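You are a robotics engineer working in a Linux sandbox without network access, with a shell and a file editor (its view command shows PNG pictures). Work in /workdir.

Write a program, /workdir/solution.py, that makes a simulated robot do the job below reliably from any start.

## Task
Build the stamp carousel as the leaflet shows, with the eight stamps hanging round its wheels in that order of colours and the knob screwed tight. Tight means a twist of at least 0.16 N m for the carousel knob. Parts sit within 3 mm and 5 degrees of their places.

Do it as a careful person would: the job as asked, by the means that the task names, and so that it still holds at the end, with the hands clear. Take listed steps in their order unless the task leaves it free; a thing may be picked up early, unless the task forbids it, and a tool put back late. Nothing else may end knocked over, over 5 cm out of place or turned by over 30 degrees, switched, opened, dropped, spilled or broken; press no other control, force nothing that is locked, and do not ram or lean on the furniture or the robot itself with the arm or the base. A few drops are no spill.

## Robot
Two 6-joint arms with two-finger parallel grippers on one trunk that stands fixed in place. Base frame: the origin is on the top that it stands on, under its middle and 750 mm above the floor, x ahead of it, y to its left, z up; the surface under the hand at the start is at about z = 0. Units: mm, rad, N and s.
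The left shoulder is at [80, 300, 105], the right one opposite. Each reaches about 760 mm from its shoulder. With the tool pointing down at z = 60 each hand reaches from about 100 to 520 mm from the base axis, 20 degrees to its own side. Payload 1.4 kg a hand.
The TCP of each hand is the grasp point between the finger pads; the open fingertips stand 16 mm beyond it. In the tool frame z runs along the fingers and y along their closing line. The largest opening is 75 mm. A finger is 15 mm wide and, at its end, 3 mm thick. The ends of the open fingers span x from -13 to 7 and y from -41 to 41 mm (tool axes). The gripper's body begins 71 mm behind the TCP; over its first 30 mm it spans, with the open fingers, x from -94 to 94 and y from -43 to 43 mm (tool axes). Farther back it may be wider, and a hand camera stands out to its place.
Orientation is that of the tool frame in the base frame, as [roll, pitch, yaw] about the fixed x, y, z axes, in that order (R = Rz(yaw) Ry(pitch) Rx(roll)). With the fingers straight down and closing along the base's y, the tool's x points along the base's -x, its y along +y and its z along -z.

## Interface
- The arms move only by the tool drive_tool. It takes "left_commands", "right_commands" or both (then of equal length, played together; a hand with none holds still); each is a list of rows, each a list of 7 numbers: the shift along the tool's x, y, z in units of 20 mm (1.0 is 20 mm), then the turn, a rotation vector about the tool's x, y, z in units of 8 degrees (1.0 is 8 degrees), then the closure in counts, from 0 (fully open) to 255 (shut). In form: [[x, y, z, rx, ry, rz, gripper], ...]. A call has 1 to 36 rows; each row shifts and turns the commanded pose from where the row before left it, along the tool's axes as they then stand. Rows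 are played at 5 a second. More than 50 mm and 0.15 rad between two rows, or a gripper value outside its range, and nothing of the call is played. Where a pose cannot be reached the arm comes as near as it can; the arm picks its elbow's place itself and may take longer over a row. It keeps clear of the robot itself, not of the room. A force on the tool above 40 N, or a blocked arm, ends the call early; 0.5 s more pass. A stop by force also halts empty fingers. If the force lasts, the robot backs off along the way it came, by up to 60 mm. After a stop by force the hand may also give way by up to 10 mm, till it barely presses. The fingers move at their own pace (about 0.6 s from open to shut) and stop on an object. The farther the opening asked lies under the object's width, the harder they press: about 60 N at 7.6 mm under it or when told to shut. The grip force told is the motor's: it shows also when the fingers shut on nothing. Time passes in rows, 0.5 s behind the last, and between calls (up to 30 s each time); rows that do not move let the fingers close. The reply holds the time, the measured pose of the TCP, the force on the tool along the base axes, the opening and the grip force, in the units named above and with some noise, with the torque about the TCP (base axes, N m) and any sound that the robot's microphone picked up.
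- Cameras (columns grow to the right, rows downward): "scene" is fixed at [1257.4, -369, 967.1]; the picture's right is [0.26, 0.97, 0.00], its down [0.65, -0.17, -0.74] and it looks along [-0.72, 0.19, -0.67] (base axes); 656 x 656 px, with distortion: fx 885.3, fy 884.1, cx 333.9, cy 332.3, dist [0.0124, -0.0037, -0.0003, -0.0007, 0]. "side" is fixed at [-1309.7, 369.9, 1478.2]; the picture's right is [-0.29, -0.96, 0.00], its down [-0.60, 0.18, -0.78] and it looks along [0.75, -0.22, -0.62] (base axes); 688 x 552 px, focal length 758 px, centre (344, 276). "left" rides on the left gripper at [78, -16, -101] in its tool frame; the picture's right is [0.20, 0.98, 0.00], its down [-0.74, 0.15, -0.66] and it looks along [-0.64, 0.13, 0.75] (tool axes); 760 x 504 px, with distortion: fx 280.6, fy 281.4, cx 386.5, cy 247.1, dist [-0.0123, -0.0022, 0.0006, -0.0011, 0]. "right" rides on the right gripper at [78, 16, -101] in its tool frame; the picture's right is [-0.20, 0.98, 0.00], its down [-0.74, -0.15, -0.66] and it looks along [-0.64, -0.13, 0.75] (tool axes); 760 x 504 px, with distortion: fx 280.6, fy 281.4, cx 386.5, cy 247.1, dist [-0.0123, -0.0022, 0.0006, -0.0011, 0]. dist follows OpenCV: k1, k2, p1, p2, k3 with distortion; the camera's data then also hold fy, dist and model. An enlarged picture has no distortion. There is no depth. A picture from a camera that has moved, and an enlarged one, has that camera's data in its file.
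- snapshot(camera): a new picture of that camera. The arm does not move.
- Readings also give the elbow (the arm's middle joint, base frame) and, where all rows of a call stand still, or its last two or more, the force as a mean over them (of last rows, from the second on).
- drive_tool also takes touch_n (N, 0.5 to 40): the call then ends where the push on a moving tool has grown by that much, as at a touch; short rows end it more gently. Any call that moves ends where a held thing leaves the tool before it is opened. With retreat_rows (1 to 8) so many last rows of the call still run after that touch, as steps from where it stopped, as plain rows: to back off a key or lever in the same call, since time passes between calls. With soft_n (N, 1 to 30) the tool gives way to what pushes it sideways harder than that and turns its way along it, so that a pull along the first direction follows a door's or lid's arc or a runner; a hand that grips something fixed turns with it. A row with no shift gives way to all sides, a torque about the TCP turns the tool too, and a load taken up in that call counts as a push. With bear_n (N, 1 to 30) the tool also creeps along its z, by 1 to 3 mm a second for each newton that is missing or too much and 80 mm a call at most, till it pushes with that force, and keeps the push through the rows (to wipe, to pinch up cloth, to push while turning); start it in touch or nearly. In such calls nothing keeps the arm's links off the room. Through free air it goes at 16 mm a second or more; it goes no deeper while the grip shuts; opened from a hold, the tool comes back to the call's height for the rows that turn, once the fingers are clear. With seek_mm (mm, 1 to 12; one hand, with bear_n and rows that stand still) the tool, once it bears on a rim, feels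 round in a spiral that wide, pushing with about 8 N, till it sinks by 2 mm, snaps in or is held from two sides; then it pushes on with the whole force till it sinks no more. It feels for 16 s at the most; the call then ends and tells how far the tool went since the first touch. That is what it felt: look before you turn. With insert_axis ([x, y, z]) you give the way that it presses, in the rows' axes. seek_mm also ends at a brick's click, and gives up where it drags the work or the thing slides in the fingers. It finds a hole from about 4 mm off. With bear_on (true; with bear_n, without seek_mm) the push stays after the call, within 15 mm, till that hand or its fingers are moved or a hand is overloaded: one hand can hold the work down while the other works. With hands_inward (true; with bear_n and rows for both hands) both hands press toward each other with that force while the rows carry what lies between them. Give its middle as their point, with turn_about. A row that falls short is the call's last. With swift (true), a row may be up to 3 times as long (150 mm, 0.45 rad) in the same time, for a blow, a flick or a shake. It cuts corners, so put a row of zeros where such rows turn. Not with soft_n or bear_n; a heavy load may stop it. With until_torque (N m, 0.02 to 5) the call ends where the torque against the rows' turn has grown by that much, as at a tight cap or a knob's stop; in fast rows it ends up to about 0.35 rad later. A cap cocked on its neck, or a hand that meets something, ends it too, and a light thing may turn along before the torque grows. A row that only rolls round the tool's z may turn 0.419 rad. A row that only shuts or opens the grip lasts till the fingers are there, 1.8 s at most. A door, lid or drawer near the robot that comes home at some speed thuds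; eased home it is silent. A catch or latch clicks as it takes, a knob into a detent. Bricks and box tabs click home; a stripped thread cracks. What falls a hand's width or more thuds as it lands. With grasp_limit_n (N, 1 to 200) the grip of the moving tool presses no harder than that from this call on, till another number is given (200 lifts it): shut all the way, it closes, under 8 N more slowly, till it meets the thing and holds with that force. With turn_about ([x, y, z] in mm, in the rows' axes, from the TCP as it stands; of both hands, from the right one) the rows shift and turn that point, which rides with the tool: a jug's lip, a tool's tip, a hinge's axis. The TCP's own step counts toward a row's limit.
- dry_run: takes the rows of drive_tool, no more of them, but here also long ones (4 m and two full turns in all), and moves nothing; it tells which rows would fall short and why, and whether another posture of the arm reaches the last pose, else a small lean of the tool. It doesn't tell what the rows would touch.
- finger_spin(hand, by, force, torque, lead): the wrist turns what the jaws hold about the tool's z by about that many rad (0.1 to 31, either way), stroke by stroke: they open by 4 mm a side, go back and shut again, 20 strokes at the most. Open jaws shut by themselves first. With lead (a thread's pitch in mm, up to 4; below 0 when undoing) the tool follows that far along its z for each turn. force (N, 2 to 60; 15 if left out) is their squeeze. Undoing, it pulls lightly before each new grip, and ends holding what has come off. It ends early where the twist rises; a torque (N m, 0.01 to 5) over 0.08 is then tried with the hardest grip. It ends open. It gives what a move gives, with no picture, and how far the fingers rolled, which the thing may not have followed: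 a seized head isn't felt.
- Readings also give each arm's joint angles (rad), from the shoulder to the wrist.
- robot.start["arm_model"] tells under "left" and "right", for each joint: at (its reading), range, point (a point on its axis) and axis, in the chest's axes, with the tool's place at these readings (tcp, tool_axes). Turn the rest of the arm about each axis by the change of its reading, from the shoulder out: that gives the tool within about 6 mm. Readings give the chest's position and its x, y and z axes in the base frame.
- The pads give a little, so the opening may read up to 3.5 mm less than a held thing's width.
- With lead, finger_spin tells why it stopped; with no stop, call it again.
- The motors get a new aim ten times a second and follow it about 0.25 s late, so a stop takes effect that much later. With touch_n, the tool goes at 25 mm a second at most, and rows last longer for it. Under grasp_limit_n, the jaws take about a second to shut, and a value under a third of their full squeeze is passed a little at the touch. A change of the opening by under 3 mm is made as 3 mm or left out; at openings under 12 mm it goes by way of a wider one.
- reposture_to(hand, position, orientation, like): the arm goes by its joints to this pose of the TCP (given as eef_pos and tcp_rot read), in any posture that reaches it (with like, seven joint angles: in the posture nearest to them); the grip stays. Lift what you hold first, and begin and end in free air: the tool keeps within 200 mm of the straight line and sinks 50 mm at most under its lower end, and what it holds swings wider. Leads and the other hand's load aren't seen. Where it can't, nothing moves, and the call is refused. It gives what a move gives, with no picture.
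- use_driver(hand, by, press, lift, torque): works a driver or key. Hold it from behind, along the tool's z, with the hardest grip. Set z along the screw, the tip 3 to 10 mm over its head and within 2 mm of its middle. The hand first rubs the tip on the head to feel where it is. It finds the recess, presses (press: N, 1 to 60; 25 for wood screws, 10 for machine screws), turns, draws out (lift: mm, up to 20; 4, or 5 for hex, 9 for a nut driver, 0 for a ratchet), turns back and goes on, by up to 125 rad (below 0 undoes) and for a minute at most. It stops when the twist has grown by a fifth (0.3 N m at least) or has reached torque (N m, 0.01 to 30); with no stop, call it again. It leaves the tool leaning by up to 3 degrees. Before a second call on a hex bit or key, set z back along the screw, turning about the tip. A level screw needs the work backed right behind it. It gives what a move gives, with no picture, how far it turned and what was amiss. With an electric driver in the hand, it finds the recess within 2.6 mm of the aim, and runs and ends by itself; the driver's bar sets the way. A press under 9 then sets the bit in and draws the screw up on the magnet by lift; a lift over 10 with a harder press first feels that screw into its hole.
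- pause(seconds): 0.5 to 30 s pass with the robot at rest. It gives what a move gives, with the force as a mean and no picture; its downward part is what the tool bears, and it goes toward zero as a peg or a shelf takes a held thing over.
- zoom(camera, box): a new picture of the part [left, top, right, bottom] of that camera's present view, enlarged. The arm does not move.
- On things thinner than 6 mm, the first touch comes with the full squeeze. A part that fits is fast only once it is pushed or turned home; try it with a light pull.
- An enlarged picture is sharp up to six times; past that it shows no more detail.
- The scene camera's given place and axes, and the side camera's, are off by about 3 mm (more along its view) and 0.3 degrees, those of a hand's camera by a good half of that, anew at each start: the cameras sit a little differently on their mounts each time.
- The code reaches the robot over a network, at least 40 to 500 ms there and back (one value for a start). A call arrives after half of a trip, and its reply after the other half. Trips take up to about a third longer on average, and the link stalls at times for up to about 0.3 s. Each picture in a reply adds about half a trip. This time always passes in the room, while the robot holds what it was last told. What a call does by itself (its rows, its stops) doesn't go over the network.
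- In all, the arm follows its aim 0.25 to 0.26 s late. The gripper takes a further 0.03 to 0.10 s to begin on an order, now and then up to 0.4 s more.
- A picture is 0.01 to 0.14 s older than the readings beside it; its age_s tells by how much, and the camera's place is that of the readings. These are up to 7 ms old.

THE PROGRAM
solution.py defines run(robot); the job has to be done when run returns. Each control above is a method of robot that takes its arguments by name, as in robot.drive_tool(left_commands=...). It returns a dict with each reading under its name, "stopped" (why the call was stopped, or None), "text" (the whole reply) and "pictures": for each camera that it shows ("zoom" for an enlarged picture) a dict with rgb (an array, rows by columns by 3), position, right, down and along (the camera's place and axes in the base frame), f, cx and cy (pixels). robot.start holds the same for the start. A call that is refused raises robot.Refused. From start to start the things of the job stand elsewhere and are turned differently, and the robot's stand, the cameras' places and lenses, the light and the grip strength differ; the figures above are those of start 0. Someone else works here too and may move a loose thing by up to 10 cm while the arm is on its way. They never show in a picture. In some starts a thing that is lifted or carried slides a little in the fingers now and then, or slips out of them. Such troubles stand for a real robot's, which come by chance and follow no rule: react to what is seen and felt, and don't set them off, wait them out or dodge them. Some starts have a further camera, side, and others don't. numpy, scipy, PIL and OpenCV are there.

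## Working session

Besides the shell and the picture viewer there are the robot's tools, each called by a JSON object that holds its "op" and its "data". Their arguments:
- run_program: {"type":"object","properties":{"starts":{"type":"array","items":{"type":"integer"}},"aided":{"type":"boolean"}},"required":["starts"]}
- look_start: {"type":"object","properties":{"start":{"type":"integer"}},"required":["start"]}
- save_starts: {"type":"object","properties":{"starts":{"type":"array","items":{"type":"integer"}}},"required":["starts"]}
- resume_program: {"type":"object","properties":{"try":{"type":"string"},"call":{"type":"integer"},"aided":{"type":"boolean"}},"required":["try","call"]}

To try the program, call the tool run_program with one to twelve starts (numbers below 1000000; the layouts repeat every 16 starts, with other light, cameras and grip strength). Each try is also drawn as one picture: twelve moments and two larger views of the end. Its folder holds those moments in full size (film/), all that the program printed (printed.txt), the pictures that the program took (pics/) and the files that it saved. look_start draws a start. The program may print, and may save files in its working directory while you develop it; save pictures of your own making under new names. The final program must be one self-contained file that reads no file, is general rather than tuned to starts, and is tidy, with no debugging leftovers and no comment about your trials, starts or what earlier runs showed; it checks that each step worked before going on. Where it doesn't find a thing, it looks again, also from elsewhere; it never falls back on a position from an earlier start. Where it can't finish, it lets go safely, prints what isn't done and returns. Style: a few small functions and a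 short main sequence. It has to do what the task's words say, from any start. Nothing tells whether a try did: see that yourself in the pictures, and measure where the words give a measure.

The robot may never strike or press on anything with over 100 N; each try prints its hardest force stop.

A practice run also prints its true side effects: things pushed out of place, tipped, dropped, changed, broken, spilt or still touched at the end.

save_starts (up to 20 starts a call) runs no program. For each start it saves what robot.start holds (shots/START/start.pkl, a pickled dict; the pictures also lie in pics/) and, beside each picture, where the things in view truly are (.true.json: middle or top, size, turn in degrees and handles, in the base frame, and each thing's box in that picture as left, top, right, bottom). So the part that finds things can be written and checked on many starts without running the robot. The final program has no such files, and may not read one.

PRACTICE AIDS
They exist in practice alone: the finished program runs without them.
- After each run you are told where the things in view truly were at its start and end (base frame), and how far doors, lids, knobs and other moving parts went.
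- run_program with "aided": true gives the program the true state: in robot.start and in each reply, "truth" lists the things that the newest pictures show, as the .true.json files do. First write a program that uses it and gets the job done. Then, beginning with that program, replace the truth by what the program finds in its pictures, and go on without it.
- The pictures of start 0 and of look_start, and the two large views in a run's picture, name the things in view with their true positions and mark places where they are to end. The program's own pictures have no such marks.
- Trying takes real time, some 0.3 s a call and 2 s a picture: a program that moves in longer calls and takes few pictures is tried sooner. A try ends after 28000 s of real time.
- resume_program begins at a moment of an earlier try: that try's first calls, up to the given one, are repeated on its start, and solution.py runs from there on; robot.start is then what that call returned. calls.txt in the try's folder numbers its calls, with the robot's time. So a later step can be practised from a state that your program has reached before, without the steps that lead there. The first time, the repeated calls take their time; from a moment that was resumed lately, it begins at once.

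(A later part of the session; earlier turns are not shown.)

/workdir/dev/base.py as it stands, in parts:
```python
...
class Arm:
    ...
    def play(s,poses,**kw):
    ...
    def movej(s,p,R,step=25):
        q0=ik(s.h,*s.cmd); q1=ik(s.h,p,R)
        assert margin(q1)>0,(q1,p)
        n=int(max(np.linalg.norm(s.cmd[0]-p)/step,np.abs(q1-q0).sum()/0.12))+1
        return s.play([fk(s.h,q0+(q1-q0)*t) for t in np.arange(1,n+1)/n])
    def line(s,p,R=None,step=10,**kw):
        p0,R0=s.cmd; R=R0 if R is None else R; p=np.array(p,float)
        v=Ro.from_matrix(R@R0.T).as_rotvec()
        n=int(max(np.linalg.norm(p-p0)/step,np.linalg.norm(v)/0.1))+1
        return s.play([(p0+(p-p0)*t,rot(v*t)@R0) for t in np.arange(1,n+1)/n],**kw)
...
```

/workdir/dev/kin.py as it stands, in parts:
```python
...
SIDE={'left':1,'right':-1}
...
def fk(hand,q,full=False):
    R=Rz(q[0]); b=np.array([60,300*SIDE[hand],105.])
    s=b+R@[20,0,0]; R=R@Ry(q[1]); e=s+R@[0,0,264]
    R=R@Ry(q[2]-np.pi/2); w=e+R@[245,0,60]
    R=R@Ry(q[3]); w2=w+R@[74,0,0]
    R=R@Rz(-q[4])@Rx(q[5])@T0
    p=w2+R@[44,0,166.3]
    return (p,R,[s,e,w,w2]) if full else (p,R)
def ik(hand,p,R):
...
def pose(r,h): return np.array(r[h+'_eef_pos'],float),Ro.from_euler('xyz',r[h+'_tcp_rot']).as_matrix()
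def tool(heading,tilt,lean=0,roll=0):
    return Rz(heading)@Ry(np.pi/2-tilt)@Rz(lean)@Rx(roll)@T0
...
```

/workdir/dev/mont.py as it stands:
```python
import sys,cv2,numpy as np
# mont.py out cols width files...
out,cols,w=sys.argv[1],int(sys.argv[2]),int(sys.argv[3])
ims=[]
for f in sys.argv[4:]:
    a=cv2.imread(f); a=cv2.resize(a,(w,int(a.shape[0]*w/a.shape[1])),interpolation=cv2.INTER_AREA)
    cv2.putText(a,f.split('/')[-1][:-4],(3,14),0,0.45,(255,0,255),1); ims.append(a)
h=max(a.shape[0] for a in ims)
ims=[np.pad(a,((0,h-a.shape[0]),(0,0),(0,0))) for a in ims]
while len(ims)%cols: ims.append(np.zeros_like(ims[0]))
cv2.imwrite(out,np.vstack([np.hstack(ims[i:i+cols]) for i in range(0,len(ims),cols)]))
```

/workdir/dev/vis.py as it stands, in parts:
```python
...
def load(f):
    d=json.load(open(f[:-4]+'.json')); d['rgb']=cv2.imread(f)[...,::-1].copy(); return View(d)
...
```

View /workdir/start0/pics/000_scene.png

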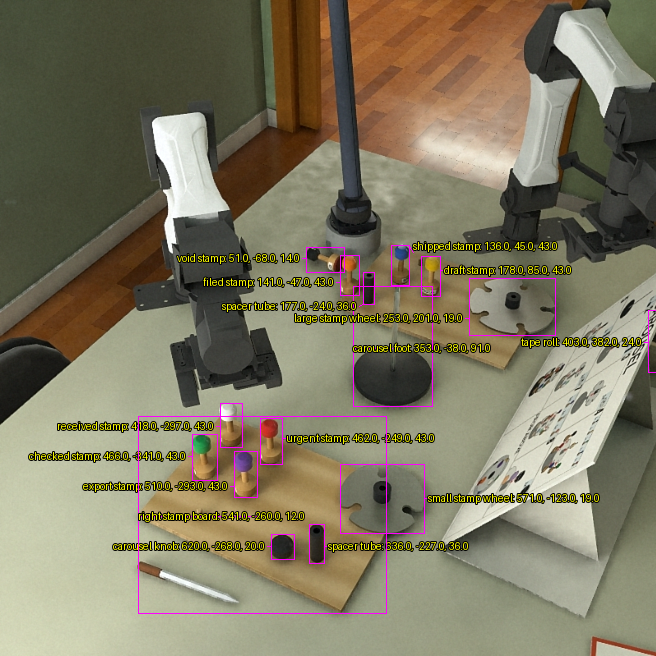

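```bash
cd /workdir; python3 - <<'E'
import json,glob
for s in range(16):
    th={}
    for f in glob.glob(f'shots/{s}/pics/*.true.json'):
        for t in json.load(open(f))['things']: th[(t['name'],tuple(t['centre']))]=t
    print(s,'; '.join(f"{t['name'].replace(' stamp','').replace('carousel ','').replace('spacer ','')[:11]} {t['centre'][0]:.0f},{t['centre'][1]:.0f}"+(f" T{t['tilt']:.0f}y{t['yaw']:.0f}" if t['tilt'] else '') for t in sorted(th.values(),key=lambda t:t['name'])))
print(json.dumps(list(th.values())[0]))
E
ls pics runs; cat dev/c2.py; cat dev/c3.py; cat dev/f1.py
```

```text
0 foot 353,-38; knob 620,-268; checked 466,-341; draft 178,85; export 510,-293; filed 141,-47; large wheel 253,201; received 418,-297; right board 541,-260; shipped 136,45; small wheel 571,-123; tube 177,-24; tube 636,-227; tape roll 403,382; urgent 462,-249; void 51,-68 T94y-56
1 foot 324,-73; knob 665,-227; checked 458,-362; draft 107,1; export 494,-308; filed 191,59; large wheel 253,147; received 404,-326; right board 519,-270; shipped 62,126; small wheel 536,-199; tube 106,92; tube 626,-272; tape roll 403,382; urgent 440,-272; void 103,-105 T94y134
2 foot 371,-48; knob 704,-240; checked 450,-316; draft 173,67; export 492,-267; filed 214,6; large wheel 313,123; received 400,-274; right board 521,-233; shipped 173,-25; small wheel 547,-164; tube 82,131; tube 645,-92 T90y-39; tape roll 403,382; urgent 443,-225; void 109,68
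3 foot 339,-49; knob 595,-280; checked 456,-320; draft 62,145; export 655,-234; filed 219,21; large wheel 253,147; received 409,-274; right board 533,-241; shipped 173,-25; small wheel 599,-131; tube 141,8; tube 527,-340; tape roll 403,382; urgent 455,-228; void 163,89
4 ballpoint p 271,-320 T30y-172; foot 271,133; knob 373,-274; checked 215,-129; draft 265,256; export 430,-213; filed 219,331; large wheel 421,320; left board 315,325; received 219,-64; shipped 186,279; small wheel 415,-69; tube 254,459; tube 246,-196; urgent 284,-68; void 315,291
5 foot 376,-35; knob 572,-275; checked 641,-203; draft 225,24; export 712,-249; filed 97,-83 T94y-31; large wheel 238,172; received 387,-268; right board 510,-235; shipped 187,-11; small wheel 540,-169; tube 201,75; tube 504,-334; tape roll 403,382; urgent 432,-222; void 151,80
6 foot 351,-51; knob 666,-312 T180y-117; checked 434,-316; draft 173,67; export 483,-273; filed 219,21; large wheel 235,173; received 391,-266; right board 517,-244; shipped 89,116; small wheel 615,-166; tube 112,69; tube 502,-342; tape roll 403,382; urgent 440,-224; void 154,-4
7 foot 313,-4; knob 329,-316; checked 193,-268; draft 255,318; export 257,-256; filed 270,160; large wheel 388,184; left board 315,225; received 181,-204; right board 301,-248; shipped 205,160; small wheel 398,-189; tube 241,269; tube 391,-307; urgent 437,-314; void 85,167 T94y78
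8 foot 365,-43; knob 696,-257; checked 459,-302; draft 173,67; export 500,-251; filed 205,-16; large wheel 251,179; received 409,-261; right board 528,-216; shipped 144,2; small wheel 581,-114; tube 125,53; tube 615,-220; tape roll 403,382; urgent 449,-210; void 36,169 T94y-137
9 ballpoint p 271,-320 T30y-172; foot 324,116; knob 342,-239; checked 213,-175; draft 279,314; export 366,-115; filed 236,249; large wheel 393,308; left board 324,312; received 463,-92; shipped 151,260; small wheel 440,-204; tube 202,434; tube 252,-237; urgent 273,-106; void 204,338
10 ballpoint p 321,-270 T30y-172; foot 378,160; knob 466,-122; checked 232,-115; draft 264,319; export 436,-197; filed 249,386; large wheel 424,347; left board 365,375; received 384,-132; shipped 135,317 T94y80; small wheel 441,-22; tube 257,502; tube 272,-177; urgent 291,-46; void 307,400
11 ballpoint p 321,-270 T30y-172; foot 358,186; knob 453,-154; checked 255,-95; draft 275,329; export 320,-95; filed 327,310; large wheel 442,406; left board 369,377; received 255,-30; shipped 296,472; small wheel 490,-19; tube 221,371; tube 290,-160; urgent 479,-262 T94y-15; void 259,373
12 foot 335,8; knob 386,-380; checked 450,-393 T94y-10; draft 254,247; export 258,-228; filed 270,160; large wheel 397,184; left board 315,225; received 194,-162; right board 303,-228; shipped 205,160; small wheel 403,-214; tube 200,269; tube 228,-292; urgent 259,-163; void 205,225
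13 foot 307,-75; knob 686,-271; checked 460,-311; draft 142,96; export 506,-265; filed 130,-115 T94y-32; large wheel 262,156; received 414,-265; right board 537,-233; shipped 203,63; small wheel 590,-133; tube 103,64; tube 643,-242; tape roll 403,382; urgent 460,-219; void 109,8
14 foot 352,-30; knob 589,-265; checked 432,-313; draft 120,44; export 480,-268; filed 66,-61 T94y132; large wheel 246,160; received 388,-265; right board 513,-237; shipped 152,5; small wheel 570,-138; tube 207,7; tube 714,-230; tape roll 403,382; urgent 435,-221; void 104,-102 T94y128
15 foot 336,-58; knob 587,-259; checked 451,-306; draft 216,23; export 493,-257; filed 27,157 T94y55; large wheel 253,147; received 401,-263; right board 523,-223; shipped 159,80; small wheel 606,-148; tube 106,92; tube 651,-290; tape roll 403,382; urgent 444,-214; void 117,42
{"name": "carousel foot", "centre": [336.0, -58.0, 91.0], "size": [120.0, 120.0, 182.0], "yaw": -39.0, "tilt": 0, "foot_top_z": [0.0, 182.0], "box": [-12, 92, 27, 184]}
pics:

runs:
002_start12
003_start1
004_start1
005_start5
006_start12
006_start28
from vis import *
from kin import *
import pickle
from scipy.optimize import least_squares
def torque(h,q):
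    # gravity moments of lumped masses about each joint
    p,R,(s,e,w,w2)=fk(h,q,True); y=Rz(q[0])@[0,1,0]
    pts=[((s+e)/2,1.2),((e+w)/2,1.0),((w+w2)/2,0.7),(w2+R@[0,0,70],0.8)]
    ax=[(s,y,0),(e,y,1),(w,y,2),(w2,-(Rz(q[0])@Ry(q[1]+q[2]+q[3]-np.pi/2))[:,2],3)]
    t=[sum(np.cross((P-c)/1000,[0,0,-9.81*m])@a for P,m in pts[i:]) for c,a,i in ax]
    return np.array([0,*t,np.cross([0.01,0,0]@R.T,[0,0,-9.81*.8])@R[:,2]])
for run in ('006_start12','006_start28'):
  log=pickle.load(open(f'../runs/{run}/log2.pkl','rb'))
  for h in SIDE:
    L=[e for e in log if e['h']==h and e['q']>0.5]
    mount=np.mean([inv(frame(*pose(e['r'],h)[::-1]))@e['read'] for e in L],0); mount[:3,:3]=Ro.from_matrix(mount[:3,:3]).as_matrix()
    Q=[ik(h,*[(e['read']@inv(mount))[:3,3],(e['read']@inv(mount))[:3,:3]]) for e in L]
    TQ=[torque(h,q) for q in Q]
    LAG=[ik(h,*e['cmd'])-q for e,q in zip(L,Q)]
    def err(x,mode):
        out=[]
        for e,q,t,lag in zip(L,Q,TQ,LAG):
            dq=x[:6].copy()
            if mode>0: dq=dq+x[12:18]*t
            if mode>1: dq=dq+x[18:24]*np.tanh(lag/0.003)
            
            T=twist(x[24:30]*[1,1,1,mode>2,mode>2,0],np.array([60,300*SIDE[h],60.]))@frame(*fk(h,q+dq)[::-1])@mount@frame(rot(x[9:12]),x[6:9])
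            D=T@inv(e['true']); c=e['true'][:3,3]
            out.append(np.r_[apply(D,c)-c,Ro.from_matrix(D[:3,:3]).as_rotvec()])
        return np.array(out)
    for mode in range(4):
        sig=np.r_[[.1]*6,[2]*3,[.004]*3,[.05]*6,[.02]*6,[30]*3,[.02]*9]
        o=least_squares(lambda x:np.r_[(err(x,mode)*[1,1,1,250,250,250]).ravel(),x/sig*.7],np.zeros(36),loss='soft_l1'); x=o.x; E=err(x,mode)
        print(run,h,len(L),'mode',mode,'res mm',E[:,:3].std(0),'deg',np.degrees(E[:,3:].std(0)))
        print('     off',np.degrees(x[:6]),'mnt',x[6:9],np.degrees(x[9:12]),*([ 'sag',np.degrees(x[12:18])] if mode else []),*(['lag',np.degrees(x[18:24])] if mode>1 else []),'base',x[24:27],np.degrees(x[27:29]))
  print(mount.round(4).tolist())
from vis import *
from kin import *
import pickle
np.set_printoptions(precision=1,suppress=True,linewidth=200,formatter={'float':lambda x:f'{x:6.1f}'})
for run in ('006_start12',):
  log=pickle.load(open(f'../runs/{run}/log2.pkl','rb'))
  for h in SIDE:
    L=[e for e in log if e['h']==h and e['q']>0.5]
    mount=np.mean([inv(frame(*pose(e['r'],h)[::-1]))@e['read'] for e in L],0); mount[:3,:3]=Ro.from_matrix(mount[:3,:3]).as_matrix()
    rows=[]
    for e in L[:23]:
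        A=e['read']@inv(mount); B=e['true']@inv(mount); q=ik(h,A[:3,3],A[:3,:3]); qt=ik(h,B[:3,3],B[:3,:3]); Y=Rz(q[0]).T
        rows.append((q[0],np.degrees(q),A[:3,3],B[:3,3]-A[:3,3],np.degrees(Y@Ro.from_matrix(B[:3,:3]@A[:3,:3].T).as_rotvec()),np.degrees(qt-q)))
    for r in sorted(rows,key=lambda r:r[0]): print(*r[1:])
    print()
from kin import *
import pickle
np.set_printoptions(precision=2,suppress=True,linewidth=200,formatter={'float':lambda x:f'{x:6.2f}'})
for run in ('006_start12','006_start28'):
  log=pickle.load(open(f'../runs/{run}/log.pkl','rb'))
  for h in SIDE:
    L=[e for e in log if e['h']==h]
    C=np.degrees([ik(h,*e['cmd']) for e in L]); Q=np.degrees([ik(h,*pose(e['r'],h)) for e in L]); Q2=np.degrees([joints(h,e['r'][h+'_joint angles']) for e in L])
    d=np.diff(C,axis=0); lag=(C-Q)[1:]
    print(run,h,'noise',(Q-Q2).std(0))
    for sg in (1,-1):
        print('  ',sg,np.array([lag[d[:,j]*sg>2.5,j].mean() for j in range(6)]),np.array([lag[d[:,j]*sg>2.5,j].std() for j in range(6)]))
    if h=='right' and run[-1]=='2':
        for a,b,q in list(zip(d,lag,Q[1:]))[8:]: print(a,b,q[1:3])
```

```bash
cd /workdir; python3 dev/mont.py /tmp/m.png 4 480 $(for s in 0 2 4 7 8 10 12 15; do echo shots/$s/pics/000_scene.png; done); ls shots/0/pics; for s in $(seq 0 15); do ls shots/$s/pics | grep -c side.png; done | tr '\n' ' '
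```

```text
000_left.json
000_left.png
000_left.true.json
000_right.json
000_right.png
000_right.true.json
000_scene.json
000_scene.png
000_scene.true.json
000_side.json
000_side.png
000_side.true.json
1 1 1 1 1 1 1 1 1 1 1 1 1 1 1 1 
```

View /tmp/m.png

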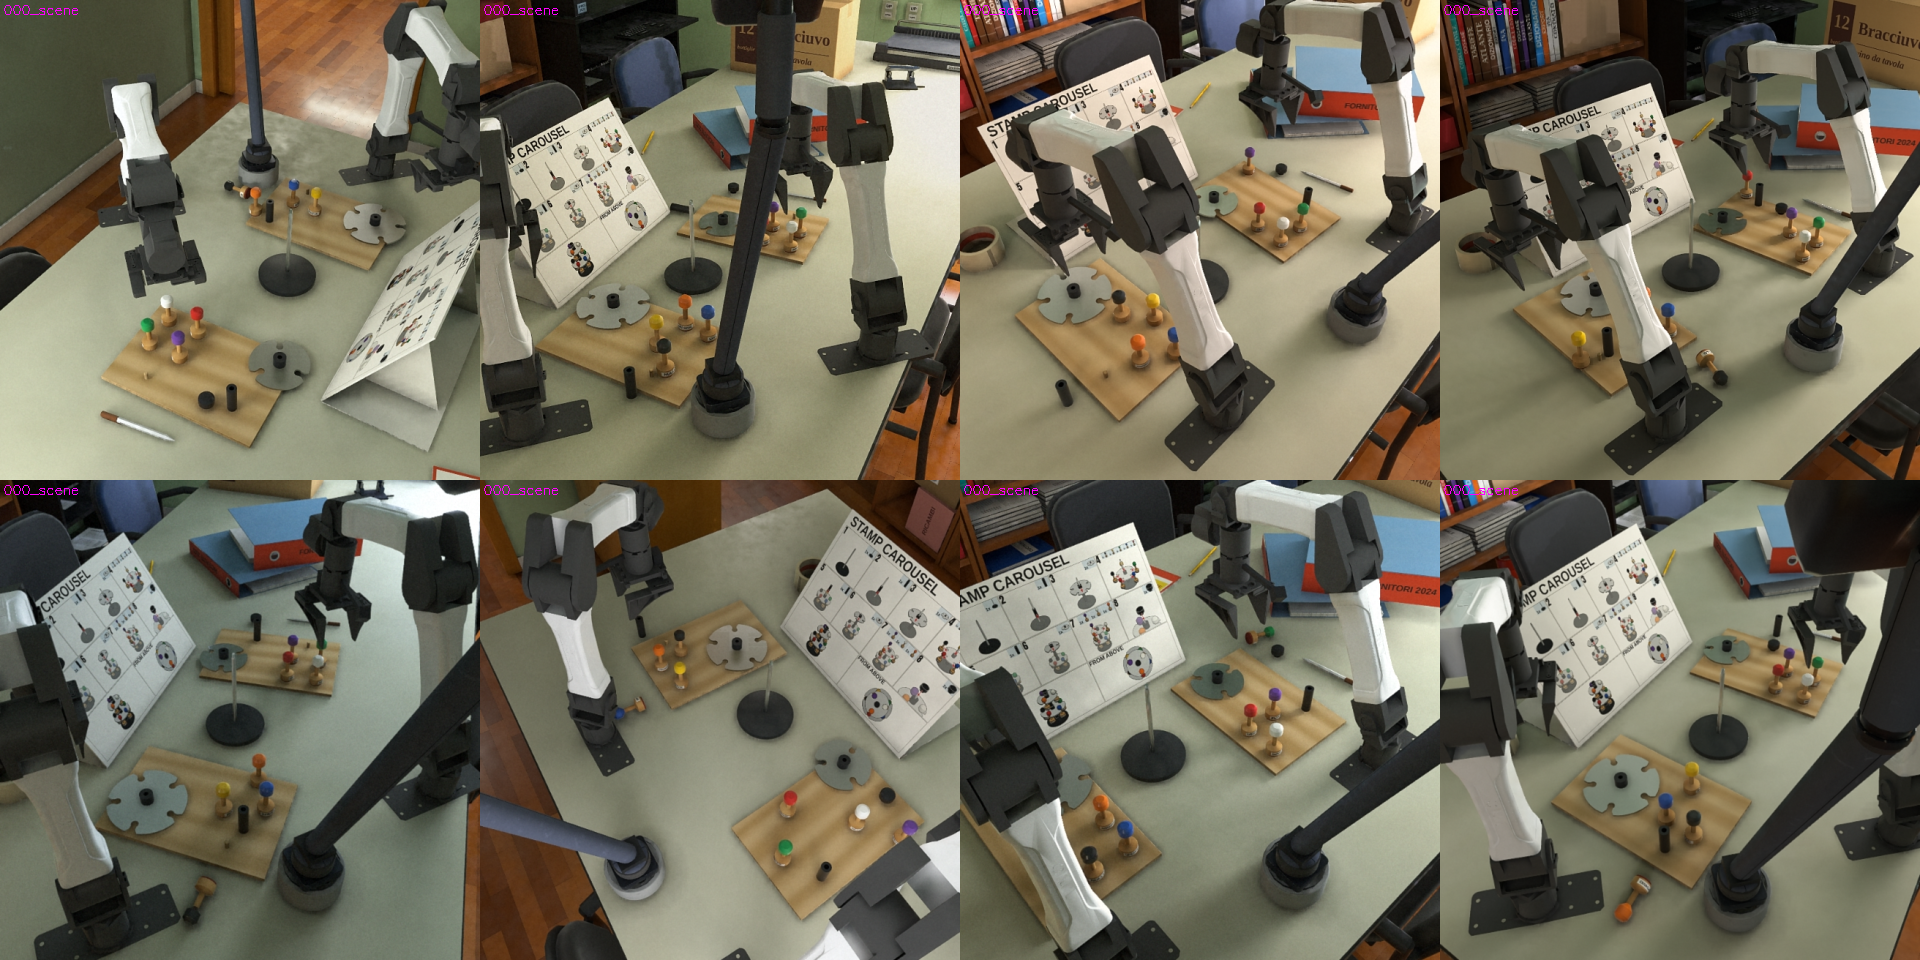

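```bash
cd /workdir; cat > solution.py <<'E'
import sys; sys.path.insert(0,'/workdir/dev')
from base import *
def run(robot):
    d=np.radians; log=[]
    h='right'
    a=Arm(robot,h); s=SIDE[h]
    a.line(a.cmd[0]+[-60,0,20],tool(0,d(10)))
    a.movej(np.array([400,-250,240.]),tool(d(20),d(30)))
    qc=ik(h,*a.cmd)
    def step(dq,n=1):
        nonlocal qc
        a.play([fk(h,qc+dq*(i+1)/n) for i in range(n)]); qc=qc+dq
        log.append((a.r['time'],qc,ik(h,*pose(a.r,h)),a.r[h+'_ft_force'],a.r[h+'_ft_torque']))
    for k,n in ((0.1,18),(-0.1,24),(0.25,12),(0,3),(-0.5,6),(1,4)):
        for i in range(n): step(d(k)*np.ones(6))
    for k,n in ((-5,1),(0,1),(0,1),(5,1),(0,1),(-5,3),(0,1),(5,3),(0,1),(-5,10),(0,1),(5,10),(0,1),(-2,1),(2,1),(-2,1),(2,1)):
        step(d(k)*np.ones(6),n)
    pickle.dump(log,open('log.pkl','wb'))
E
```

```text
(no output)
```

{"op": "run_program", "data": {"starts": [12,7]}}

```text
start 12: the program crashed; ended at 70 s after 70 calls; force stops 0; side effects: none; picture: runs/007_start12/film.png
truly, at the start (base frame, mm): carousel foot middle [335.0, 8.0, 91.0], turned -80.0 degrees; spacer tube middle [200.0, 269.0, 36.0], turned -151.0 degrees; large stamp wheel middle [397.0, 184.0, 19.0], turned -98.0 degrees; urgent stamp middle [259.0, -163.0, 43.0], turned -90.0 degrees; shipped stamp middle [205.0, 160.0, 43.0], turned -90.0 degrees; checked stamp middle [450.0, -393.0, 14.0], turned -10.0 degrees; draft stamp middle [254.0, 247.0, 43.0], turned -155.0 degrees; void stamp middle [205.0, 225.0, 43.0], turned -90.0 degrees; spacer tube middle [228.0, -292.0, 36.0], turned -90.0 degrees; small stamp wheel middle [403.0, -214.0, 19.0], turned 8.0 degrees; filed stamp middle [270.0, 160.0, 43.0], turned -90.0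 degrees; received stamp middle [194.0, -162.0, 43.0], turned -90.0 degrees; export stamp middle [258.0, -228.0, 43.0], turned -90.0 degrees; carousel knob middle [386.0, -380.0, 12.0], turned 32.0 degrees; left stamp board middle [315.0, 225.0, 12.0], turned -90.0 degrees; right stamp board middle [303.0, -228.0, 12.0], turned -90.0 degrees
truly, at the end (base frame, mm): carousel foot middle [335.0, 8.0, 91.0], turned -80.0 degrees; spacer tube middle [200.0, 269.0, 36.0], turned -151.0 degrees; large stamp wheel middle [397.0, 184.0, 19.0], turned -98.0 degrees; urgent stamp middle [259.0, -163.0, 43.0], turned -90.0 degrees; shipped stamp middle [205.0, 160.0, 43.0], turned -90.0 degrees; checked stamp middle [450.0, -393.0, 14.0], turned -10.0 degrees; draft stamp middle [254.0, 247.0, 43.0], turned -155.0 degrees; void stamp middle [205.0, 225.0, 43.0], turned -90.0 degrees; spacer tube middle [228.0, -292.0, 36.0], turned -90.0 degrees; small stamp wheel middle [403.0, -214.0, 19.0], turned 8.0 degrees; filed stamp middle [270.0, 160.0, 43.0], turned -90.0 degrees; received stamp middle [194.0, -162.0, 43.0], turned -90.0 degrees; export stamp middle [258.0, -228.0, 43.0], turned -90.0 degrees; carousel knob middle [386.0, -380.0, 12.0], turned 32.0 degrees; left stamp board middle [315.0, 225.0, 12.0], turned -90.0 degrees; right stamp board middle [303.0, -228.0, 12.0], turned -90.0 degrees
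Traceback (most recent call last):
  File "solution.py", line 17, in run
    step(d(k)*np.ones(6),n)
    ~~~~^^^^^^^^^^^^^^^^^^^
  File "solution.py", line 12, in step
    a.play([fk(h,qc+dq*(i+1)/n) for i in range(n)]); qc=qc+dq
    ~~~~~~^^^^^^^^^^^^^^^^^^^^^^^^^^^^^^^^^^^^^^^^^
  File "/workdir/dev/base.py", line 17, in play
    s.r=s.robot.drive_tool(**{s.h+'_commands':[[float(x) for x in r] for r in rows[i:i+36]]},**kw)
        ~~~~~~~~~~~~~~~~~~^^^^^^^^^^^^^^^^^^^^^^^^^^^^^^^^^^^^^^^^^^^^^^^^^^^^^^^^^^^^^^^^^^^^^^^^
Refused: row 1 steps farther than a row can; nothing moved

start 7: the program crashed; ended at 82 s after 70 calls; force stops 0; side effects: none; picture: runs/007_start7/film.png
truly, at the start (base frame, mm): carousel foot middle [313.0, -4.0, 91.0], turned -94.0 degrees; spacer tube middle [241.0, 269.0, 36.0], turned 99.0 degrees; large stamp wheel middle [388.0, 184.0, 19.0], turned 2.0 degrees; urgent stamp middle [437.0, -314.0, 43.0], turned -133.0 degrees; shipped stamp middle [205.0, 160.0, 43.0], turned -90.0 degrees; checked stamp middle [193.0, -268.0, 43.0], turned -80.0 degrees; draft stamp middle [255.0, 318.0, 43.0], turned 26.0 degrees; void stamp middle [85.0, 167.0, 14.0], turned 78.0 degrees; spacer tube middle [391.0, -307.0, 36.0], turned 17.0 degrees; small stamp wheel middle [398.0, -189.0, 19.0], turned -148.0 degrees; filed stamp middle [270.0, 160.0, 43.0], turned -90.0 degrees; received stamp middle [181.0, -204.0, 43.0], turned -80.0 degrees; export stamp middle [257.0, -256.0, 43.0], turned -80.0 degrees; carousel knob middle [329.0, -316.0, 20.0], turned -80.0 degrees; left stamp board middle [315.0, 225.0, 12.0], turned -90.0 degrees; right stamp board middle [301.0, -248.0, 12.0], turned -80.0 degrees
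truly, at the end (base frame, mm): carousel foot middle [313.0, -4.0, 91.0], turned -94.0 degrees; spacer tube middle [241.0, 269.0, 36.0], turned 99.0 degrees; large stamp wheel middle [388.0, 184.0, 19.0], turned 2.0 degrees; urgent stamp middle [437.0, -314.0, 43.0], turned -133.0 degrees; shipped stamp middle [205.0, 160.0, 43.0], turned -90.0 degrees; checked stamp middle [193.0, -268.0, 43.0], turned -80.0 degrees; draft stamp middle [255.0, 318.0, 43.0], turned 26.0 degrees; void stamp middle [85.0, 167.0, 14.0], turned 78.0 degrees; spacer tube middle [391.0, -307.0, 36.0], turned 17.0 degrees; small stamp wheel middle [398.0, -189.0, 19.0], turned -148.0 degrees; filed stamp middle [270.0, 160.0, 43.0], turned -90.0 degrees; received stamp middle [181.0, -204.0, 43.0], turned -80.0 degrees; export stamp middle [257.0, -256.0, 43.0], turned -80.0 degrees; carousel knob middle [329.0, -316.0, 20.0], turned -80.0 degrees; left stamp board middle [315.0, 225.0, 12.0], turned -90.0 degrees; right stamp board middle [301.0, -248.0, 12.0], turned -80.0 degrees
Traceback (most recent call last):
  File "solution.py", line 17, in run
    step(d(k)*np.ones(6),n)
    ~~~~^^^^^^^^^^^^^^^^^^^
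  File "solution.py", line 12, in step
    a.play([fk(h,qc+dq*(i+1)/n) for i in range(n)]); qc=qc+dq
    ~~~~~~^^^^^^^^^^^^^^^^^^^^^^^^^^^^^^^^^^^^^^^^^
  File "/workdir/dev/base.py", line 17, in play
    s.r=s.robot.drive_tool(**{s.h+'_commands':[[float(x) for x in r] for r in rows[i:i+36]]},**kw)
        ~~~~~~~~~~~~~~~~~~^^^^^^^^^^^^^^^^^^^^^^^^^^^^^^^^^^^^^^^^^^^^^^^^^^^^^^^^^^^^^^^^^^^^^^^^
Refused: row 1 steps farther than a row can; nothing moved
```

```bash
cd /workdir; python3 - <<'E'
s=open('solution.py').read()
s=s.replace("((-5,1),(0,1),(0,1),(5,1),(0,1),(-5,3)","((-5,2),(0,1),(0,1),(5,2),(0,1),(-5,3)")
s=s.replace("        log.append((a.r","        log.append((a.r").replace("    for k,n in ((0.1","    import atexit\n    for k,n in ((0.1")
s=s.replace("((-5,2),(0,1),(0,1),(5,2),(0,1),","((-5,4),(0,1),(0,1),(5,4),(0,1),")
open('solution.py','w').write(s)
E
```

```text
(no output)
```

{"op": "run_program", "data": {"starts": [12], "aided": true}}

```text
start 12: the program ran to its end; ended at 92 s after 86 calls; force stops 0; side effects: none; picture: runs/008_start12/film.png
truly, at the start (base frame, mm): carousel foot middle [335.0, 8.0, 91.0], turned -80.0 degrees; spacer tube middle [200.0, 269.0, 36.0], turned -151.0 degrees; large stamp wheel middle [397.0, 184.0, 19.0], turned -98.0 degrees; urgent stamp middle [259.0, -163.0, 43.0], turned -90.0 degrees; shipped stamp middle [205.0, 160.0, 43.0], turned -90.0 degrees; checked stamp middle [450.0, -393.0, 14.0], turned -10.0 degrees; draft stamp middle [254.0, 247.0, 43.0], turned -155.0 degrees; void stamp middle [205.0, 225.0, 43.0], turned -90.0 degrees; spacer tube middle [228.0, -292.0, 36.0], turned -90.0 degrees; small stamp wheel middle [403.0, -214.0, 19.0], turned 8.0 degrees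; filed stamp middle [270.0, 160.0, 43.0], turned -90.0 degrees; received stamp middle [194.0, -162.0, 43.0], turned -90.0 degrees; export stamp middle [258.0, -228.0, 43.0], turned -90.0 degrees; carousel knob middle [386.0, -380.0, 12.0], turned 32.0 degrees; left stamp board middle [315.0, 225.0, 12.0], turned -90.0 degrees; right stamp board middle [303.0, -228.0, 12.0], turned -90.0 degrees
truly, at the end (base frame, mm): carousel foot middle [335.0, 8.0, 91.0], turned -80.0 degrees; spacer tube middle [200.0, 269.0, 36.0], turned -151.0 degrees; large stamp wheel middle [397.0, 184.0, 19.0], turned -98.0 degrees; urgent stamp middle [259.0, -163.0, 43.0], turned -90.0 degrees; shipped stamp middle [205.0, 160.0, 43.0], turned -90.0 degrees; checked stamp middle [450.0, -393.0, 14.0], turned -10.0 degrees; draft stamp middle [254.0, 247.0, 43.0], turned -155.0 degrees; void stamp middle [205.0, 225.0, 43.0], turned -90.0 degrees; spacer tube middle [228.0, -292.0, 36.0], turned -90.0 degrees; small stamp wheel middle [403.0, -214.0, 19.0], turned 8.0 degrees; filed stamp middle [270.0, 160.0, 43.0], turned -90.0 degrees; received stamp middle [194.0, -162.0, 43.0], turned -90.0 degrees; export stamp middle [258.0, -228.0, 43.0], turned -90.0 degrees; carousel knob middle [386.0, -380.0, 12.0], turned 32.0 degrees; left stamp board middle [315.0, 225.0, 12.0], turned -90.0 degrees; right stamp board middle [303.0, -228.0, 12.0], turned -90.0 degrees
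```

```bash
cd /workdir; python3 - <<'E'
import pickle,glob,numpy as np
np.set_printoptions(linewidth=200,formatter={'float':lambda x:f'{x:6.2f}'})
L=pickle.load(open(sorted(glob.glob('runs/*/log.pkl'))[-1],'rb'))
for a,b in zip(L,L[1:]):
    print(f'{b[0]:5.1f} {np.degrees(b[1]-a[1])[0]:5.2f}',np.degrees(b[2]-a[2]),np.degrees(b[1]-b[2]),b[3],b[4])
E
```

```text
  6.5  0.10 [  0.02  -0.02  -0.03   0.21  -0.23  -0.15] [  0.48   0.54  -0.35   0.13  -0.04  -0.24] [-1.2, -0.7, 0.4] [-0.02, -0.01, 0.0]
  7.5  0.10 [  0.10   0.20  -0.04   0.32  -0.00  -0.02] [  0.48   0.45  -0.21  -0.09   0.06  -0.13] [0.4, -0.8, -0.6] [-0.02, 0.0, 0.0]
  8.5  0.10 [  0.11  -0.08   0.05  -0.06   0.12   0.05] [  0.48   0.62  -0.16   0.07   0.04  -0.08] [0.8, 0.9, 0.9] [0.02, 0.01, 0.01]
  9.4  0.10 [  0.06   0.30  -0.06   0.17  -0.01   0.01] [  0.52   0.42  -0.00   0.01   0.14   0.01] [-0.5, -0.4, 0.2] [-0.01, 0.01, 0.01]
 10.4  0.10 [  0.01   0.05   0.01   0.01  -0.04   0.01] [  0.60   0.47   0.09   0.09   0.28   0.10] [0.0, 0.3, 0.1] [0.0, 0.02, -0.01]
 11.3  0.10 [  0.34   0.28   0.00   0.06   0.01  -0.04] [  0.36   0.29   0.19   0.13   0.37   0.24] [-0.8, -0.8, 0.0] [0.0, -0.03, 0.02]
 12.3  0.10 [  0.17  -0.10   0.16  -0.05   0.20   0.15] [  0.29   0.48   0.12   0.28   0.27   0.19] [0.1, -0.4, -0.5] [0.0, -0.01, 0.02]
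 13.3  0.10 [  0.03   0.05   0.01   0.08  -0.10  -0.04] [  0.36   0.53   0.22   0.30   0.47   0.33] [0.6, -0.3, 0.9] [0.04, -0.04, -0.01]
 14.3  0.10 [  0.21   0.03   0.56   0.02   0.16   0.02] [  0.25   0.61  -0.25   0.37   0.41   0.41] [-1.4, -0.1, -0.6] [0.04, -0.02, 0.03]
 15.2  0.10 [  0.14   0.23   0.02   0.06   0.20   0.34] [  0.21   0.47  -0.17   0.41   0.31   0.17] [-0.1, -0.2, -1.0] [0.02, -0.01, 0.02]
 16.2  0.10 [ -0.01   0.29  -0.03   0.38   0.05   0.03] [  0.32   0.28  -0.03   0.14   0.36   0.23] [-1.8, -1.1, -1.1] [0.02, -0.01, 0.06]
 17.2  0.10 [  0.22  -0.18   0.18  -0.15   0.16   0.16] [  0.20   0.57  -0.12   0.39   0.29   0.17] [0.1, 0.3, 0.0] [0.0, -0.01, 0.0]
 18.1  0.10 [  0.13   0.16  -0.15   0.48   0.14   0.28] [  0.17   0.50   0.13   0.00   0.26  -0.00] [1.0, -0.6, 0.1] [0.01, 0.02, 0.01]
 19.1  0.10 [  0.04   0.08   0.17  -0.02   0.03  -0.03] [  0.23   0.53   0.06   0.12   0.32   0.13] [-1.3, -0.1, -0.8] [0.02, 0.02, -0.02]
 20.1  0.10 [  0.02  -0.02   0.08  -0.02   0.07   0.12] [  0.30   0.65   0.08   0.24   0.35   0.11] [0.0, -0.1, 1.5] [0.01, -0.02, 0.01]
 21.0  0.10 [  0.12   0.01   0.24  -0.00  -0.07  -0.02] [  0.29   0.74  -0.06   0.34   0.52   0.23] [0.3, 0.3, -0.1] [0.01, -0.02, 0.01]
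 22.0  0.10 [  0.06   0.04   0.13  -0.02   0.13   0.20] [  0.33   0.80  -0.09   0.47   0.49   0.13] [-1.2, -0.4, 0.0] [0.01, -0.02, -0.01]
 23.0 -0.10 [ -0.03   0.17  -0.07   0.16  -0.09  -0.05] [  0.26   0.53  -0.12   0.21   0.48   0.08] [-0.8, 0.5, -1.5] [0.0, 0.0, 0.01]
 24.0 -0.10 [  0.06  -0.03   0.06  -0.05   0.14   0.06] [  0.10   0.46  -0.28   0.17   0.24  -0.08] [0.6, 0.0, -0.4] [0.01, 0.02, 0.0]
 25.0 -0.10 [ -0.15   0.05  -0.05   0.03  -0.13  -0.03] [  0.15   0.31  -0.33   0.04   0.27  -0.15] [-0.7, -0.9, -0.9] [0.0, 0.02, -0.01]
 25.9 -0.10 [ -0.14   0.05  -0.23   0.18  -0.01  -0.02] [  0.19   0.16  -0.20  -0.24   0.18  -0.22] [-0.3, -0.9, -1.1] [-0.02, 0.0, -0.01]
 26.9 -0.10 [ -0.01  -0.03  -0.01  -0.28   0.17   0.02] [  0.10   0.09  -0.29  -0.06  -0.09  -0.34] [0.3, 0.3, -0.2] [0.01, 0.0, -0.02]
 27.9 -0.10 [  0.04   0.01   0.02  -0.02  -0.03  -0.06] [ -0.04  -0.02  -0.41  -0.14  -0.16  -0.37] [-0.5, -0.1, -1.4] [0.03, 0.0, 0.03]
 28.9 -0.10 [ -0.07  -0.02  -0.02  -0.02  -0.02  -0.26] [ -0.08  -0.10  -0.49  -0.22  -0.24  -0.21] [-0.5, -0.7, -0.5] [-0.02, 0.0, -0.02]
 29.8 -0.10 [ -0.01  -0.00  -0.05  -0.12  -0.01   0.06] [ -0.17  -0.20  -0.54  -0.20  -0.33  -0.37] [-0.5, -0.4, -1.1] [-0.02, 0.0, 0.01]
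 30.8 -0.10 [ -0.02   0.01  -0.39   0.00  -0.17  -0.29] [ -0.25  -0.31  -0.25  -0.30  -0.25  -0.17] [0.5, 0.2, -0.4] [-0.01, 0.01, -0.06]
 31.8 -0.10 [ -0.02  -0.07   0.09  -0.14   0.02   0.09] [ -0.32  -0.34  -0.44  -0.27  -0.37  -0.37] [-0.5, 0.4, -0.3] [-0.01, 0.01, 0.01]
 32.8 -0.10 [ -0.13   0.12  -0.58   0.00  -0.03  -0.07] [ -0.29  -0.56   0.04  -0.37  -0.44  -0.39] [0.8, 1.4, 0.9] [0.0, -0.01, 0.0]
 33.7 -0.10 [ -0.00   0.02  -0.02   0.00  -0.00  -0.00] [ -0.39  -0.68  -0.03  -0.47  -0.54  -0.49] [-1.1, 0.9, -0.6] [-0.04, -0.01, -0.05]
 34.7 -0.10 [ -0.31  -0.10   0.00  -0.24  -0.38  -0.24] [ -0.18  -0.67  -0.13  -0.33  -0.26  -0.35] [0.0, 1.3, -0.5] [0.02, -0.01, -0.01]
 35.7 -0.10 [ -0.06  -0.03  -0.01  -0.07  -0.05  -0.04] [ -0.23  -0.75  -0.22  -0.36  -0.32  -0.41] [-0.7, 0.0, -1.1] [-0.05, 0.03, -0.02]
 36.6 -0.10 [ -0.07  -0.45  -0.00  -0.35  -0.06  -0.08] [ -0.26  -0.40  -0.32  -0.11  -0.35  -0.43] [0.9, 0.5, 1.2] [-0.03, 0.04, 0.02]
 37.6 -0.10 [ -0.06   0.11  -0.15   0.16  -0.01  -0.07] [ -0.30  -0.60  -0.27  -0.37  -0.44  -0.46] [-0.3, 0.2, -0.7] [0.02, 0.0, 0.01]
 38.6 -0.10 [ -0.08  -0.45   0.00  -0.57  -0.20  -0.22] [ -0.32  -0.25  -0.37   0.09  -0.34  -0.35] [1.2, 0.4, 0.9] [0.0, 0.01, -0.02]
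 39.5 -0.10 [ -0.14   0.01  -0.06   0.04   0.05  -0.13] [ -0.27  -0.36  -0.41  -0.04  -0.50  -0.32] [-0.5, -0.5, -1.1] [-0.01, 0.0, -0.02]
 40.5 -0.10 [ -0.15   0.09  -0.46   0.19   0.00   0.08] [ -0.22  -0.55  -0.06  -0.33  -0.60  -0.51] [0.0, 0.2, 0.9] [0.0, 0.01, 0.01]
 41.5 -0.10 [ -0.09  -0.05   0.08  -0.11  -0.23  -0.37] [ -0.24  -0.60  -0.24  -0.33  -0.47  -0.24] [0.4, -0.4, -1.3] [-0.03, -0.02, 0.01]
 42.5 -0.10 [ -0.21  -0.10  -0.09   0.03  -0.33   0.03] [ -0.12  -0.60  -0.25  -0.46  -0.24  -0.37] [-0.1, -0.6, -0.3] [0.0, 0.0, -0.01]
 43.4 -0.10 [  0.02  -0.13  -0.06  -0.09  -0.08  -0.20] [ -0.24  -0.57  -0.28  -0.47  -0.27  -0.27] [0.7, 0.9, -0.2] [0.0, 0.02, -0.05]
 44.4 -0.10 [ -0.17   0.03  -0.03   0.02  -0.09  -0.15] [ -0.17  -0.70  -0.35  -0.59  -0.28  -0.22] [0.1, 0.6, -1.6] [0.03, 0.02, 0.01]
 45.4 -0.10 [  0.02  -0.11   0.07  -0.26   0.01   0.05] [ -0.29  -0.69  -0.52  -0.44  -0.39  -0.37] [-0.5, -0.4, -0.3] [0.05, 0.03, -0.02]
 46.4  0.25 [  0.10   0.03  -0.21   0.04   0.09   0.01] [ -0.14  -0.47  -0.06  -0.23  -0.23  -0.13] [-0.7, -0.8, -0.6] [-0.01, -0.03, 0.04]
 47.3  0.25 [ -0.05  -0.11   0.19  -0.07  -0.05   0.00] [  0.16  -0.11  -0.00   0.09   0.07   0.12] [0.9, 0.1, 1.6] [-0.01, -0.03, 0.0]
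 48.3  0.25 [  0.10  -0.11   0.55   0.08   0.03   0.02] [  0.31   0.25  -0.30   0.26   0.29   0.35] [-0.5, 0.7, -0.5] [-0.02, -0.02, -0.02]
 49.2  0.25 [  0.13   0.04   0.02   0.29   0.25   0.27] [  0.43   0.46  -0.07   0.21   0.29   0.33] [-1.0, -0.3, -0.5] [-0.01, -0.03, -0.03]
 50.2  0.25 [  0.09   0.06   0.17   0.05   0.10   0.04] [  0.60   0.65   0.01   0.41   0.44   0.53] [-0.8, -0.3, -1.1] [-0.04, -0.02, -0.01]
 51.2  0.25 [  0.46   0.27  -0.00   0.39   0.50   0.59] [  0.39   0.63   0.26   0.27   0.19   0.19] [0.0, 0.2, 0.4] [0.02, 0.01, 0.0]
 52.2  0.25 [  0.30   0.16   0.59   0.10   0.11   0.03] [  0.33   0.72  -0.08   0.42   0.33   0.41] [0.3, -0.1, -0.5] [-0.02, -0.02, 0.03]
 53.1  0.25 [  0.24   0.31   0.36   0.21   0.29   0.49] [  0.34   0.66  -0.19   0.45   0.29   0.17] [0.9, -0.4, -0.3] [-0.01, -0.01, 0.0]
 54.1  0.25 [  0.16   0.66  -0.12   0.34  -0.00   0.06] [  0.43   0.25   0.18   0.36   0.55   0.36] [0.0, -0.1, 0.5] [0.0, 0.0, 0.04]
 55.1  0.25 [  0.49  -0.14   0.56  -0.01   0.60   0.46] [  0.19   0.65  -0.14   0.62   0.19   0.15] [0.6, -0.7, 0.6] [0.02, 0.01, 0.05]
 56.0  0.25 [  0.10   0.35   0.02   0.45  -0.02  -0.03] [  0.35   0.55   0.09   0.42   0.46   0.43] [-1.1, -0.3, -0.5] [0.05, 0.01, 0.04]
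 57.0  0.25 [  0.35   0.14   0.41   0.22   0.22   0.52] [  0.25   0.66  -0.07   0.45   0.49   0.16] [1.4, 0.5, 1.6] [0.01, 0.0, 0.04]
 58.0  0.00 [ -0.07   0.03   0.19  -0.03  -0.11  -0.08] [  0.32   0.63  -0.26   0.47   0.60   0.24] [1.7, 0.6, 0.6] [0.02, -0.02, 0.03]
 58.9  0.00 [  0.00   0.00   0.00   0.00   0.00   0.00] [  0.32   0.63  -0.26   0.47   0.60   0.24] [0.6, -0.3, 0.6] [0.01, 0.03, 0.0]
 59.9  0.00 [  0.00  -0.03   0.06  -0.03   0.00   0.00] [  0.32   0.66  -0.31   0.50   0.60   0.23] [-0.8, -0.4, 0.6] [0.03, 0.0, 0.0]
 60.9 -0.50 [ -0.33  -0.02   0.01  -0.14  -0.15  -0.14] [  0.15   0.18  -0.82   0.14   0.25  -0.13] [0.3, 0.0, -0.5] [-0.01, -0.03, -0.04]
 61.9 -0.50 [ -0.23   0.03  -0.33   0.03  -0.08  -0.45] [ -0.12  -0.35  -1.00  -0.39  -0.17  -0.18] [1.2, -1.1, 0.9] [-0.02, -0.01, 0.02]
 62.8 -0.50 [ -0.37  -0.48  -0.31  -0.79  -0.27  -0.21] [ -0.25  -0.37  -1.19  -0.10  -0.40  -0.47] [-0.4, -0.4, -0.8] [0.0, -0.02, -0.02]
 63.8 -0.50 [ -0.70  -0.53  -1.16  -0.33  -0.77  -0.70] [ -0.05  -0.34  -0.53  -0.27  -0.13  -0.27] [1.2, -0.5, 1.4] [0.02, 0.04, 0.0]
 64.8 -0.50 [ -0.42  -0.07  -0.45  -0.24  -0.31  -0.64] [ -0.13  -0.77  -0.58  -0.52  -0.33  -0.12] [0.3, -0.7, -0.5] [0.01, 0.01, -0.03]
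 65.7 -0.50 [ -0.61  -0.79   0.04  -0.85  -0.48  -0.60] [ -0.02  -0.48  -1.12  -0.17  -0.35  -0.03] [0.0, 0.9, -0.3] [0.01, 0.01, -0.05]
 66.7  1.00 [  0.45   0.10   0.01   0.22   0.37   0.80] [  0.53   0.42  -0.13   0.61   0.28   0.18] [-0.2, 0.8, -0.7] [0.0, -0.03, 0.02]
 67.8  1.00 [  1.02   1.00   1.06   0.71   0.81   0.97] [  0.51   0.42  -0.19   0.89   0.47   0.20] [0.2, 0.6, 0.0] [-0.01, 0.02, 0.02]
 68.7  1.00 [  0.83   0.98   0.51   1.34   0.82   0.67] [  0.68   0.44   0.30   0.56   0.65   0.53] [-0.3, 0.3, 0.8] [0.0, -0.02, 0.06]
 69.7  1.00 [  1.17   1.24   0.60   1.18   1.01   1.04] [  0.51   0.20   0.70   0.38   0.64   0.49] [0.4, -0.8, 1.5] [-0.01, 0.03, 0.01]
 71.3 -5.00 [ -4.05  -4.36  -3.35  -4.41  -3.70  -3.91] [ -0.44  -0.45  -0.95  -0.21  -0.66  -0.61] [-0.6, -0.2, -0.8] [0.02, 0.0, 0.01]
 72.2  0.00 [ -0.00   0.03  -0.06   0.03  -0.00  -0.00] [ -0.44  -0.48  -0.89  -0.24  -0.65  -0.61] [0.4, -1.5, -1.0] [-0.01, 0.0, -0.03]
 73.2  0.00 [ -0.02  -0.00   0.00   0.00  -0.01  -0.02] [ -0.42  -0.48  -0.89  -0.24  -0.64  -0.59] [0.9, 0.3, -0.2] [0.02, 0.02, -0.04]
 74.8  5.00 [  4.25   3.99   3.41   4.65   3.75   4.04] [  0.33   0.53   0.70   0.11   0.61   0.37] [0.6, 0.0, 1.4] [0.01, 0.02, -0.03]
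 75.8  0.00 [ -0.00   0.04   0.00   0.07   0.02  -0.01] [  0.33   0.49   0.70   0.04   0.59   0.38] [-0.5, 0.9, 0.1] [0.0, -0.03, -0.02]
 77.1 -5.00 [ -4.59  -4.01  -3.81  -4.51  -4.10  -4.20] [ -0.08  -0.50  -0.50  -0.45  -0.30  -0.42] [-0.3, 0.8, -0.3] [-0.02, 0.03, -0.03]
 78.1  0.00 [ -0.00   0.02  -0.02   0.00  -0.00  -0.00] [ -0.08  -0.52  -0.47  -0.45  -0.30  -0.42] [0.5, 0.3, 0.0] [0.0, -0.01, -0.01]
 79.5  5.00 [  4.10   3.70   4.33   4.19   4.03   3.74] [  0.83   0.77   0.20   0.36   0.67   0.84] [0.1, 0.5, 0.4] [-0.01, 0.02, 0.03]
 80.4  0.00 [  0.01   0.08  -0.09   0.12   0.02   0.01] [  0.81   0.69   0.29   0.24   0.65   0.83] [0.2, -0.1, -0.5] [0.03, 0.01, -0.01]
 83.2 -5.00 [ -4.26  -3.29  -4.38  -4.24  -4.36  -3.88] [  0.07  -1.02  -0.33  -0.53   0.01  -0.29] [0.7, 0.8, -0.5] [0.02, -0.02, 0.02]
 84.2  0.00 [ -0.00   0.02  -0.02   0.00  -0.00  -0.00] [  0.07  -1.04  -0.31  -0.53   0.01  -0.28] [0.6, 0.1, 0.8] [-0.01, -0.02, -0.03]
 86.9  5.00 [  4.83   3.40   4.40   4.10   4.75   4.31] [  0.25   0.56   0.29   0.37   0.26   0.41] [0.6, -0.1, 0.9] [0.03, -0.01, 0.02]
 87.9  0.00 [ -0.02  -0.00   0.03  -0.00  -0.12  -0.02] [  0.27   0.56   0.26   0.37   0.38   0.43] [0.0, -0.8, 0.3] [0.02, -0.03, 0.0]
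 88.9 -2.00 [ -1.46  -0.26  -1.40  -1.05  -1.18  -1.33] [ -0.27  -1.18  -0.34  -0.58  -0.44  -0.24] [1.1, 0.3, -0.5] [0.01, 0.02, -0.03]
 89.8  2.00 [  1.15   0.39   0.48   1.25   1.26   1.35] [  0.57   0.44   1.18   0.17   0.30   0.41] [-0.4, -0.5, 1.7] [0.0, -0.05, 0.04]
 90.8 -2.00 [ -1.19  -0.07  -0.24  -1.55  -1.04  -1.25] [ -0.23  -1.49  -0.57  -0.28  -0.66  -0.34] [-0.4, 0.1, -0.5] [-0.04, -0.01, -0.02]
 91.8  2.00 [  1.00   0.31   0.62   1.16   1.01   1.05] [  0.77   0.19   0.81   0.56   0.33   0.61] [1.7, -0.3, 1.1] [0.03, -0.01, 0.04]
```

```bash
cd /workdir; cat > solution.py <<'E'
import sys; sys.path.insert(0,'/workdir/dev')
from base import *
def run(robot):
    d=np.radians; log=[]
    h='right'; rng=np.random.default_rng(0)
    a=Arm(robot,h); s=SIDE[h]
    a.line(a.cmd[0]+[-60,0,20],tool(0,d(10)))
    for k in range(12):
        g=np.array([rng.uniform(380,430),rng.uniform(-330,-250),rng.uniform(200,230)]); R=tool(d(rng.uniform(-30,30)),d(30))
        a.movej(g+[rng.uniform(-40,0),rng.uniform(-40,40),20],R); a.line(g,step=10)
        E=[]
        def go(g,gain,n):
            p,R1=pose(a.r,h); e=g0-p; c=a.cmd[0]+(g-g0)+gain*e
            c0=a.cmd[0]
            a.play([(c0+(c-c0)*(i+1)/n,R) for i in range(n)]); E.append(g-pose(a.r,h)[0]); return g
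        g0=g; E.append(g-pose(a.r,h)[0])
        m=k%4
        for i in range(9):
            if m==0: g0=go(g0,1,1)
            if m==1: g0=go(g0-[0,0,3],np.array([.8,.8,0]),1)
            if m==2: g0=go(g0-[0,0,8],np.array([.8,.8,0]),4)
            if m==3: g0=go(g0,1,4)
        E=np.array(E)
        with np.printoptions(formatter={'float':lambda x:f'{x:5.1f}'}):
            print(m,*E.T)
E
```

```text
(no output)
```

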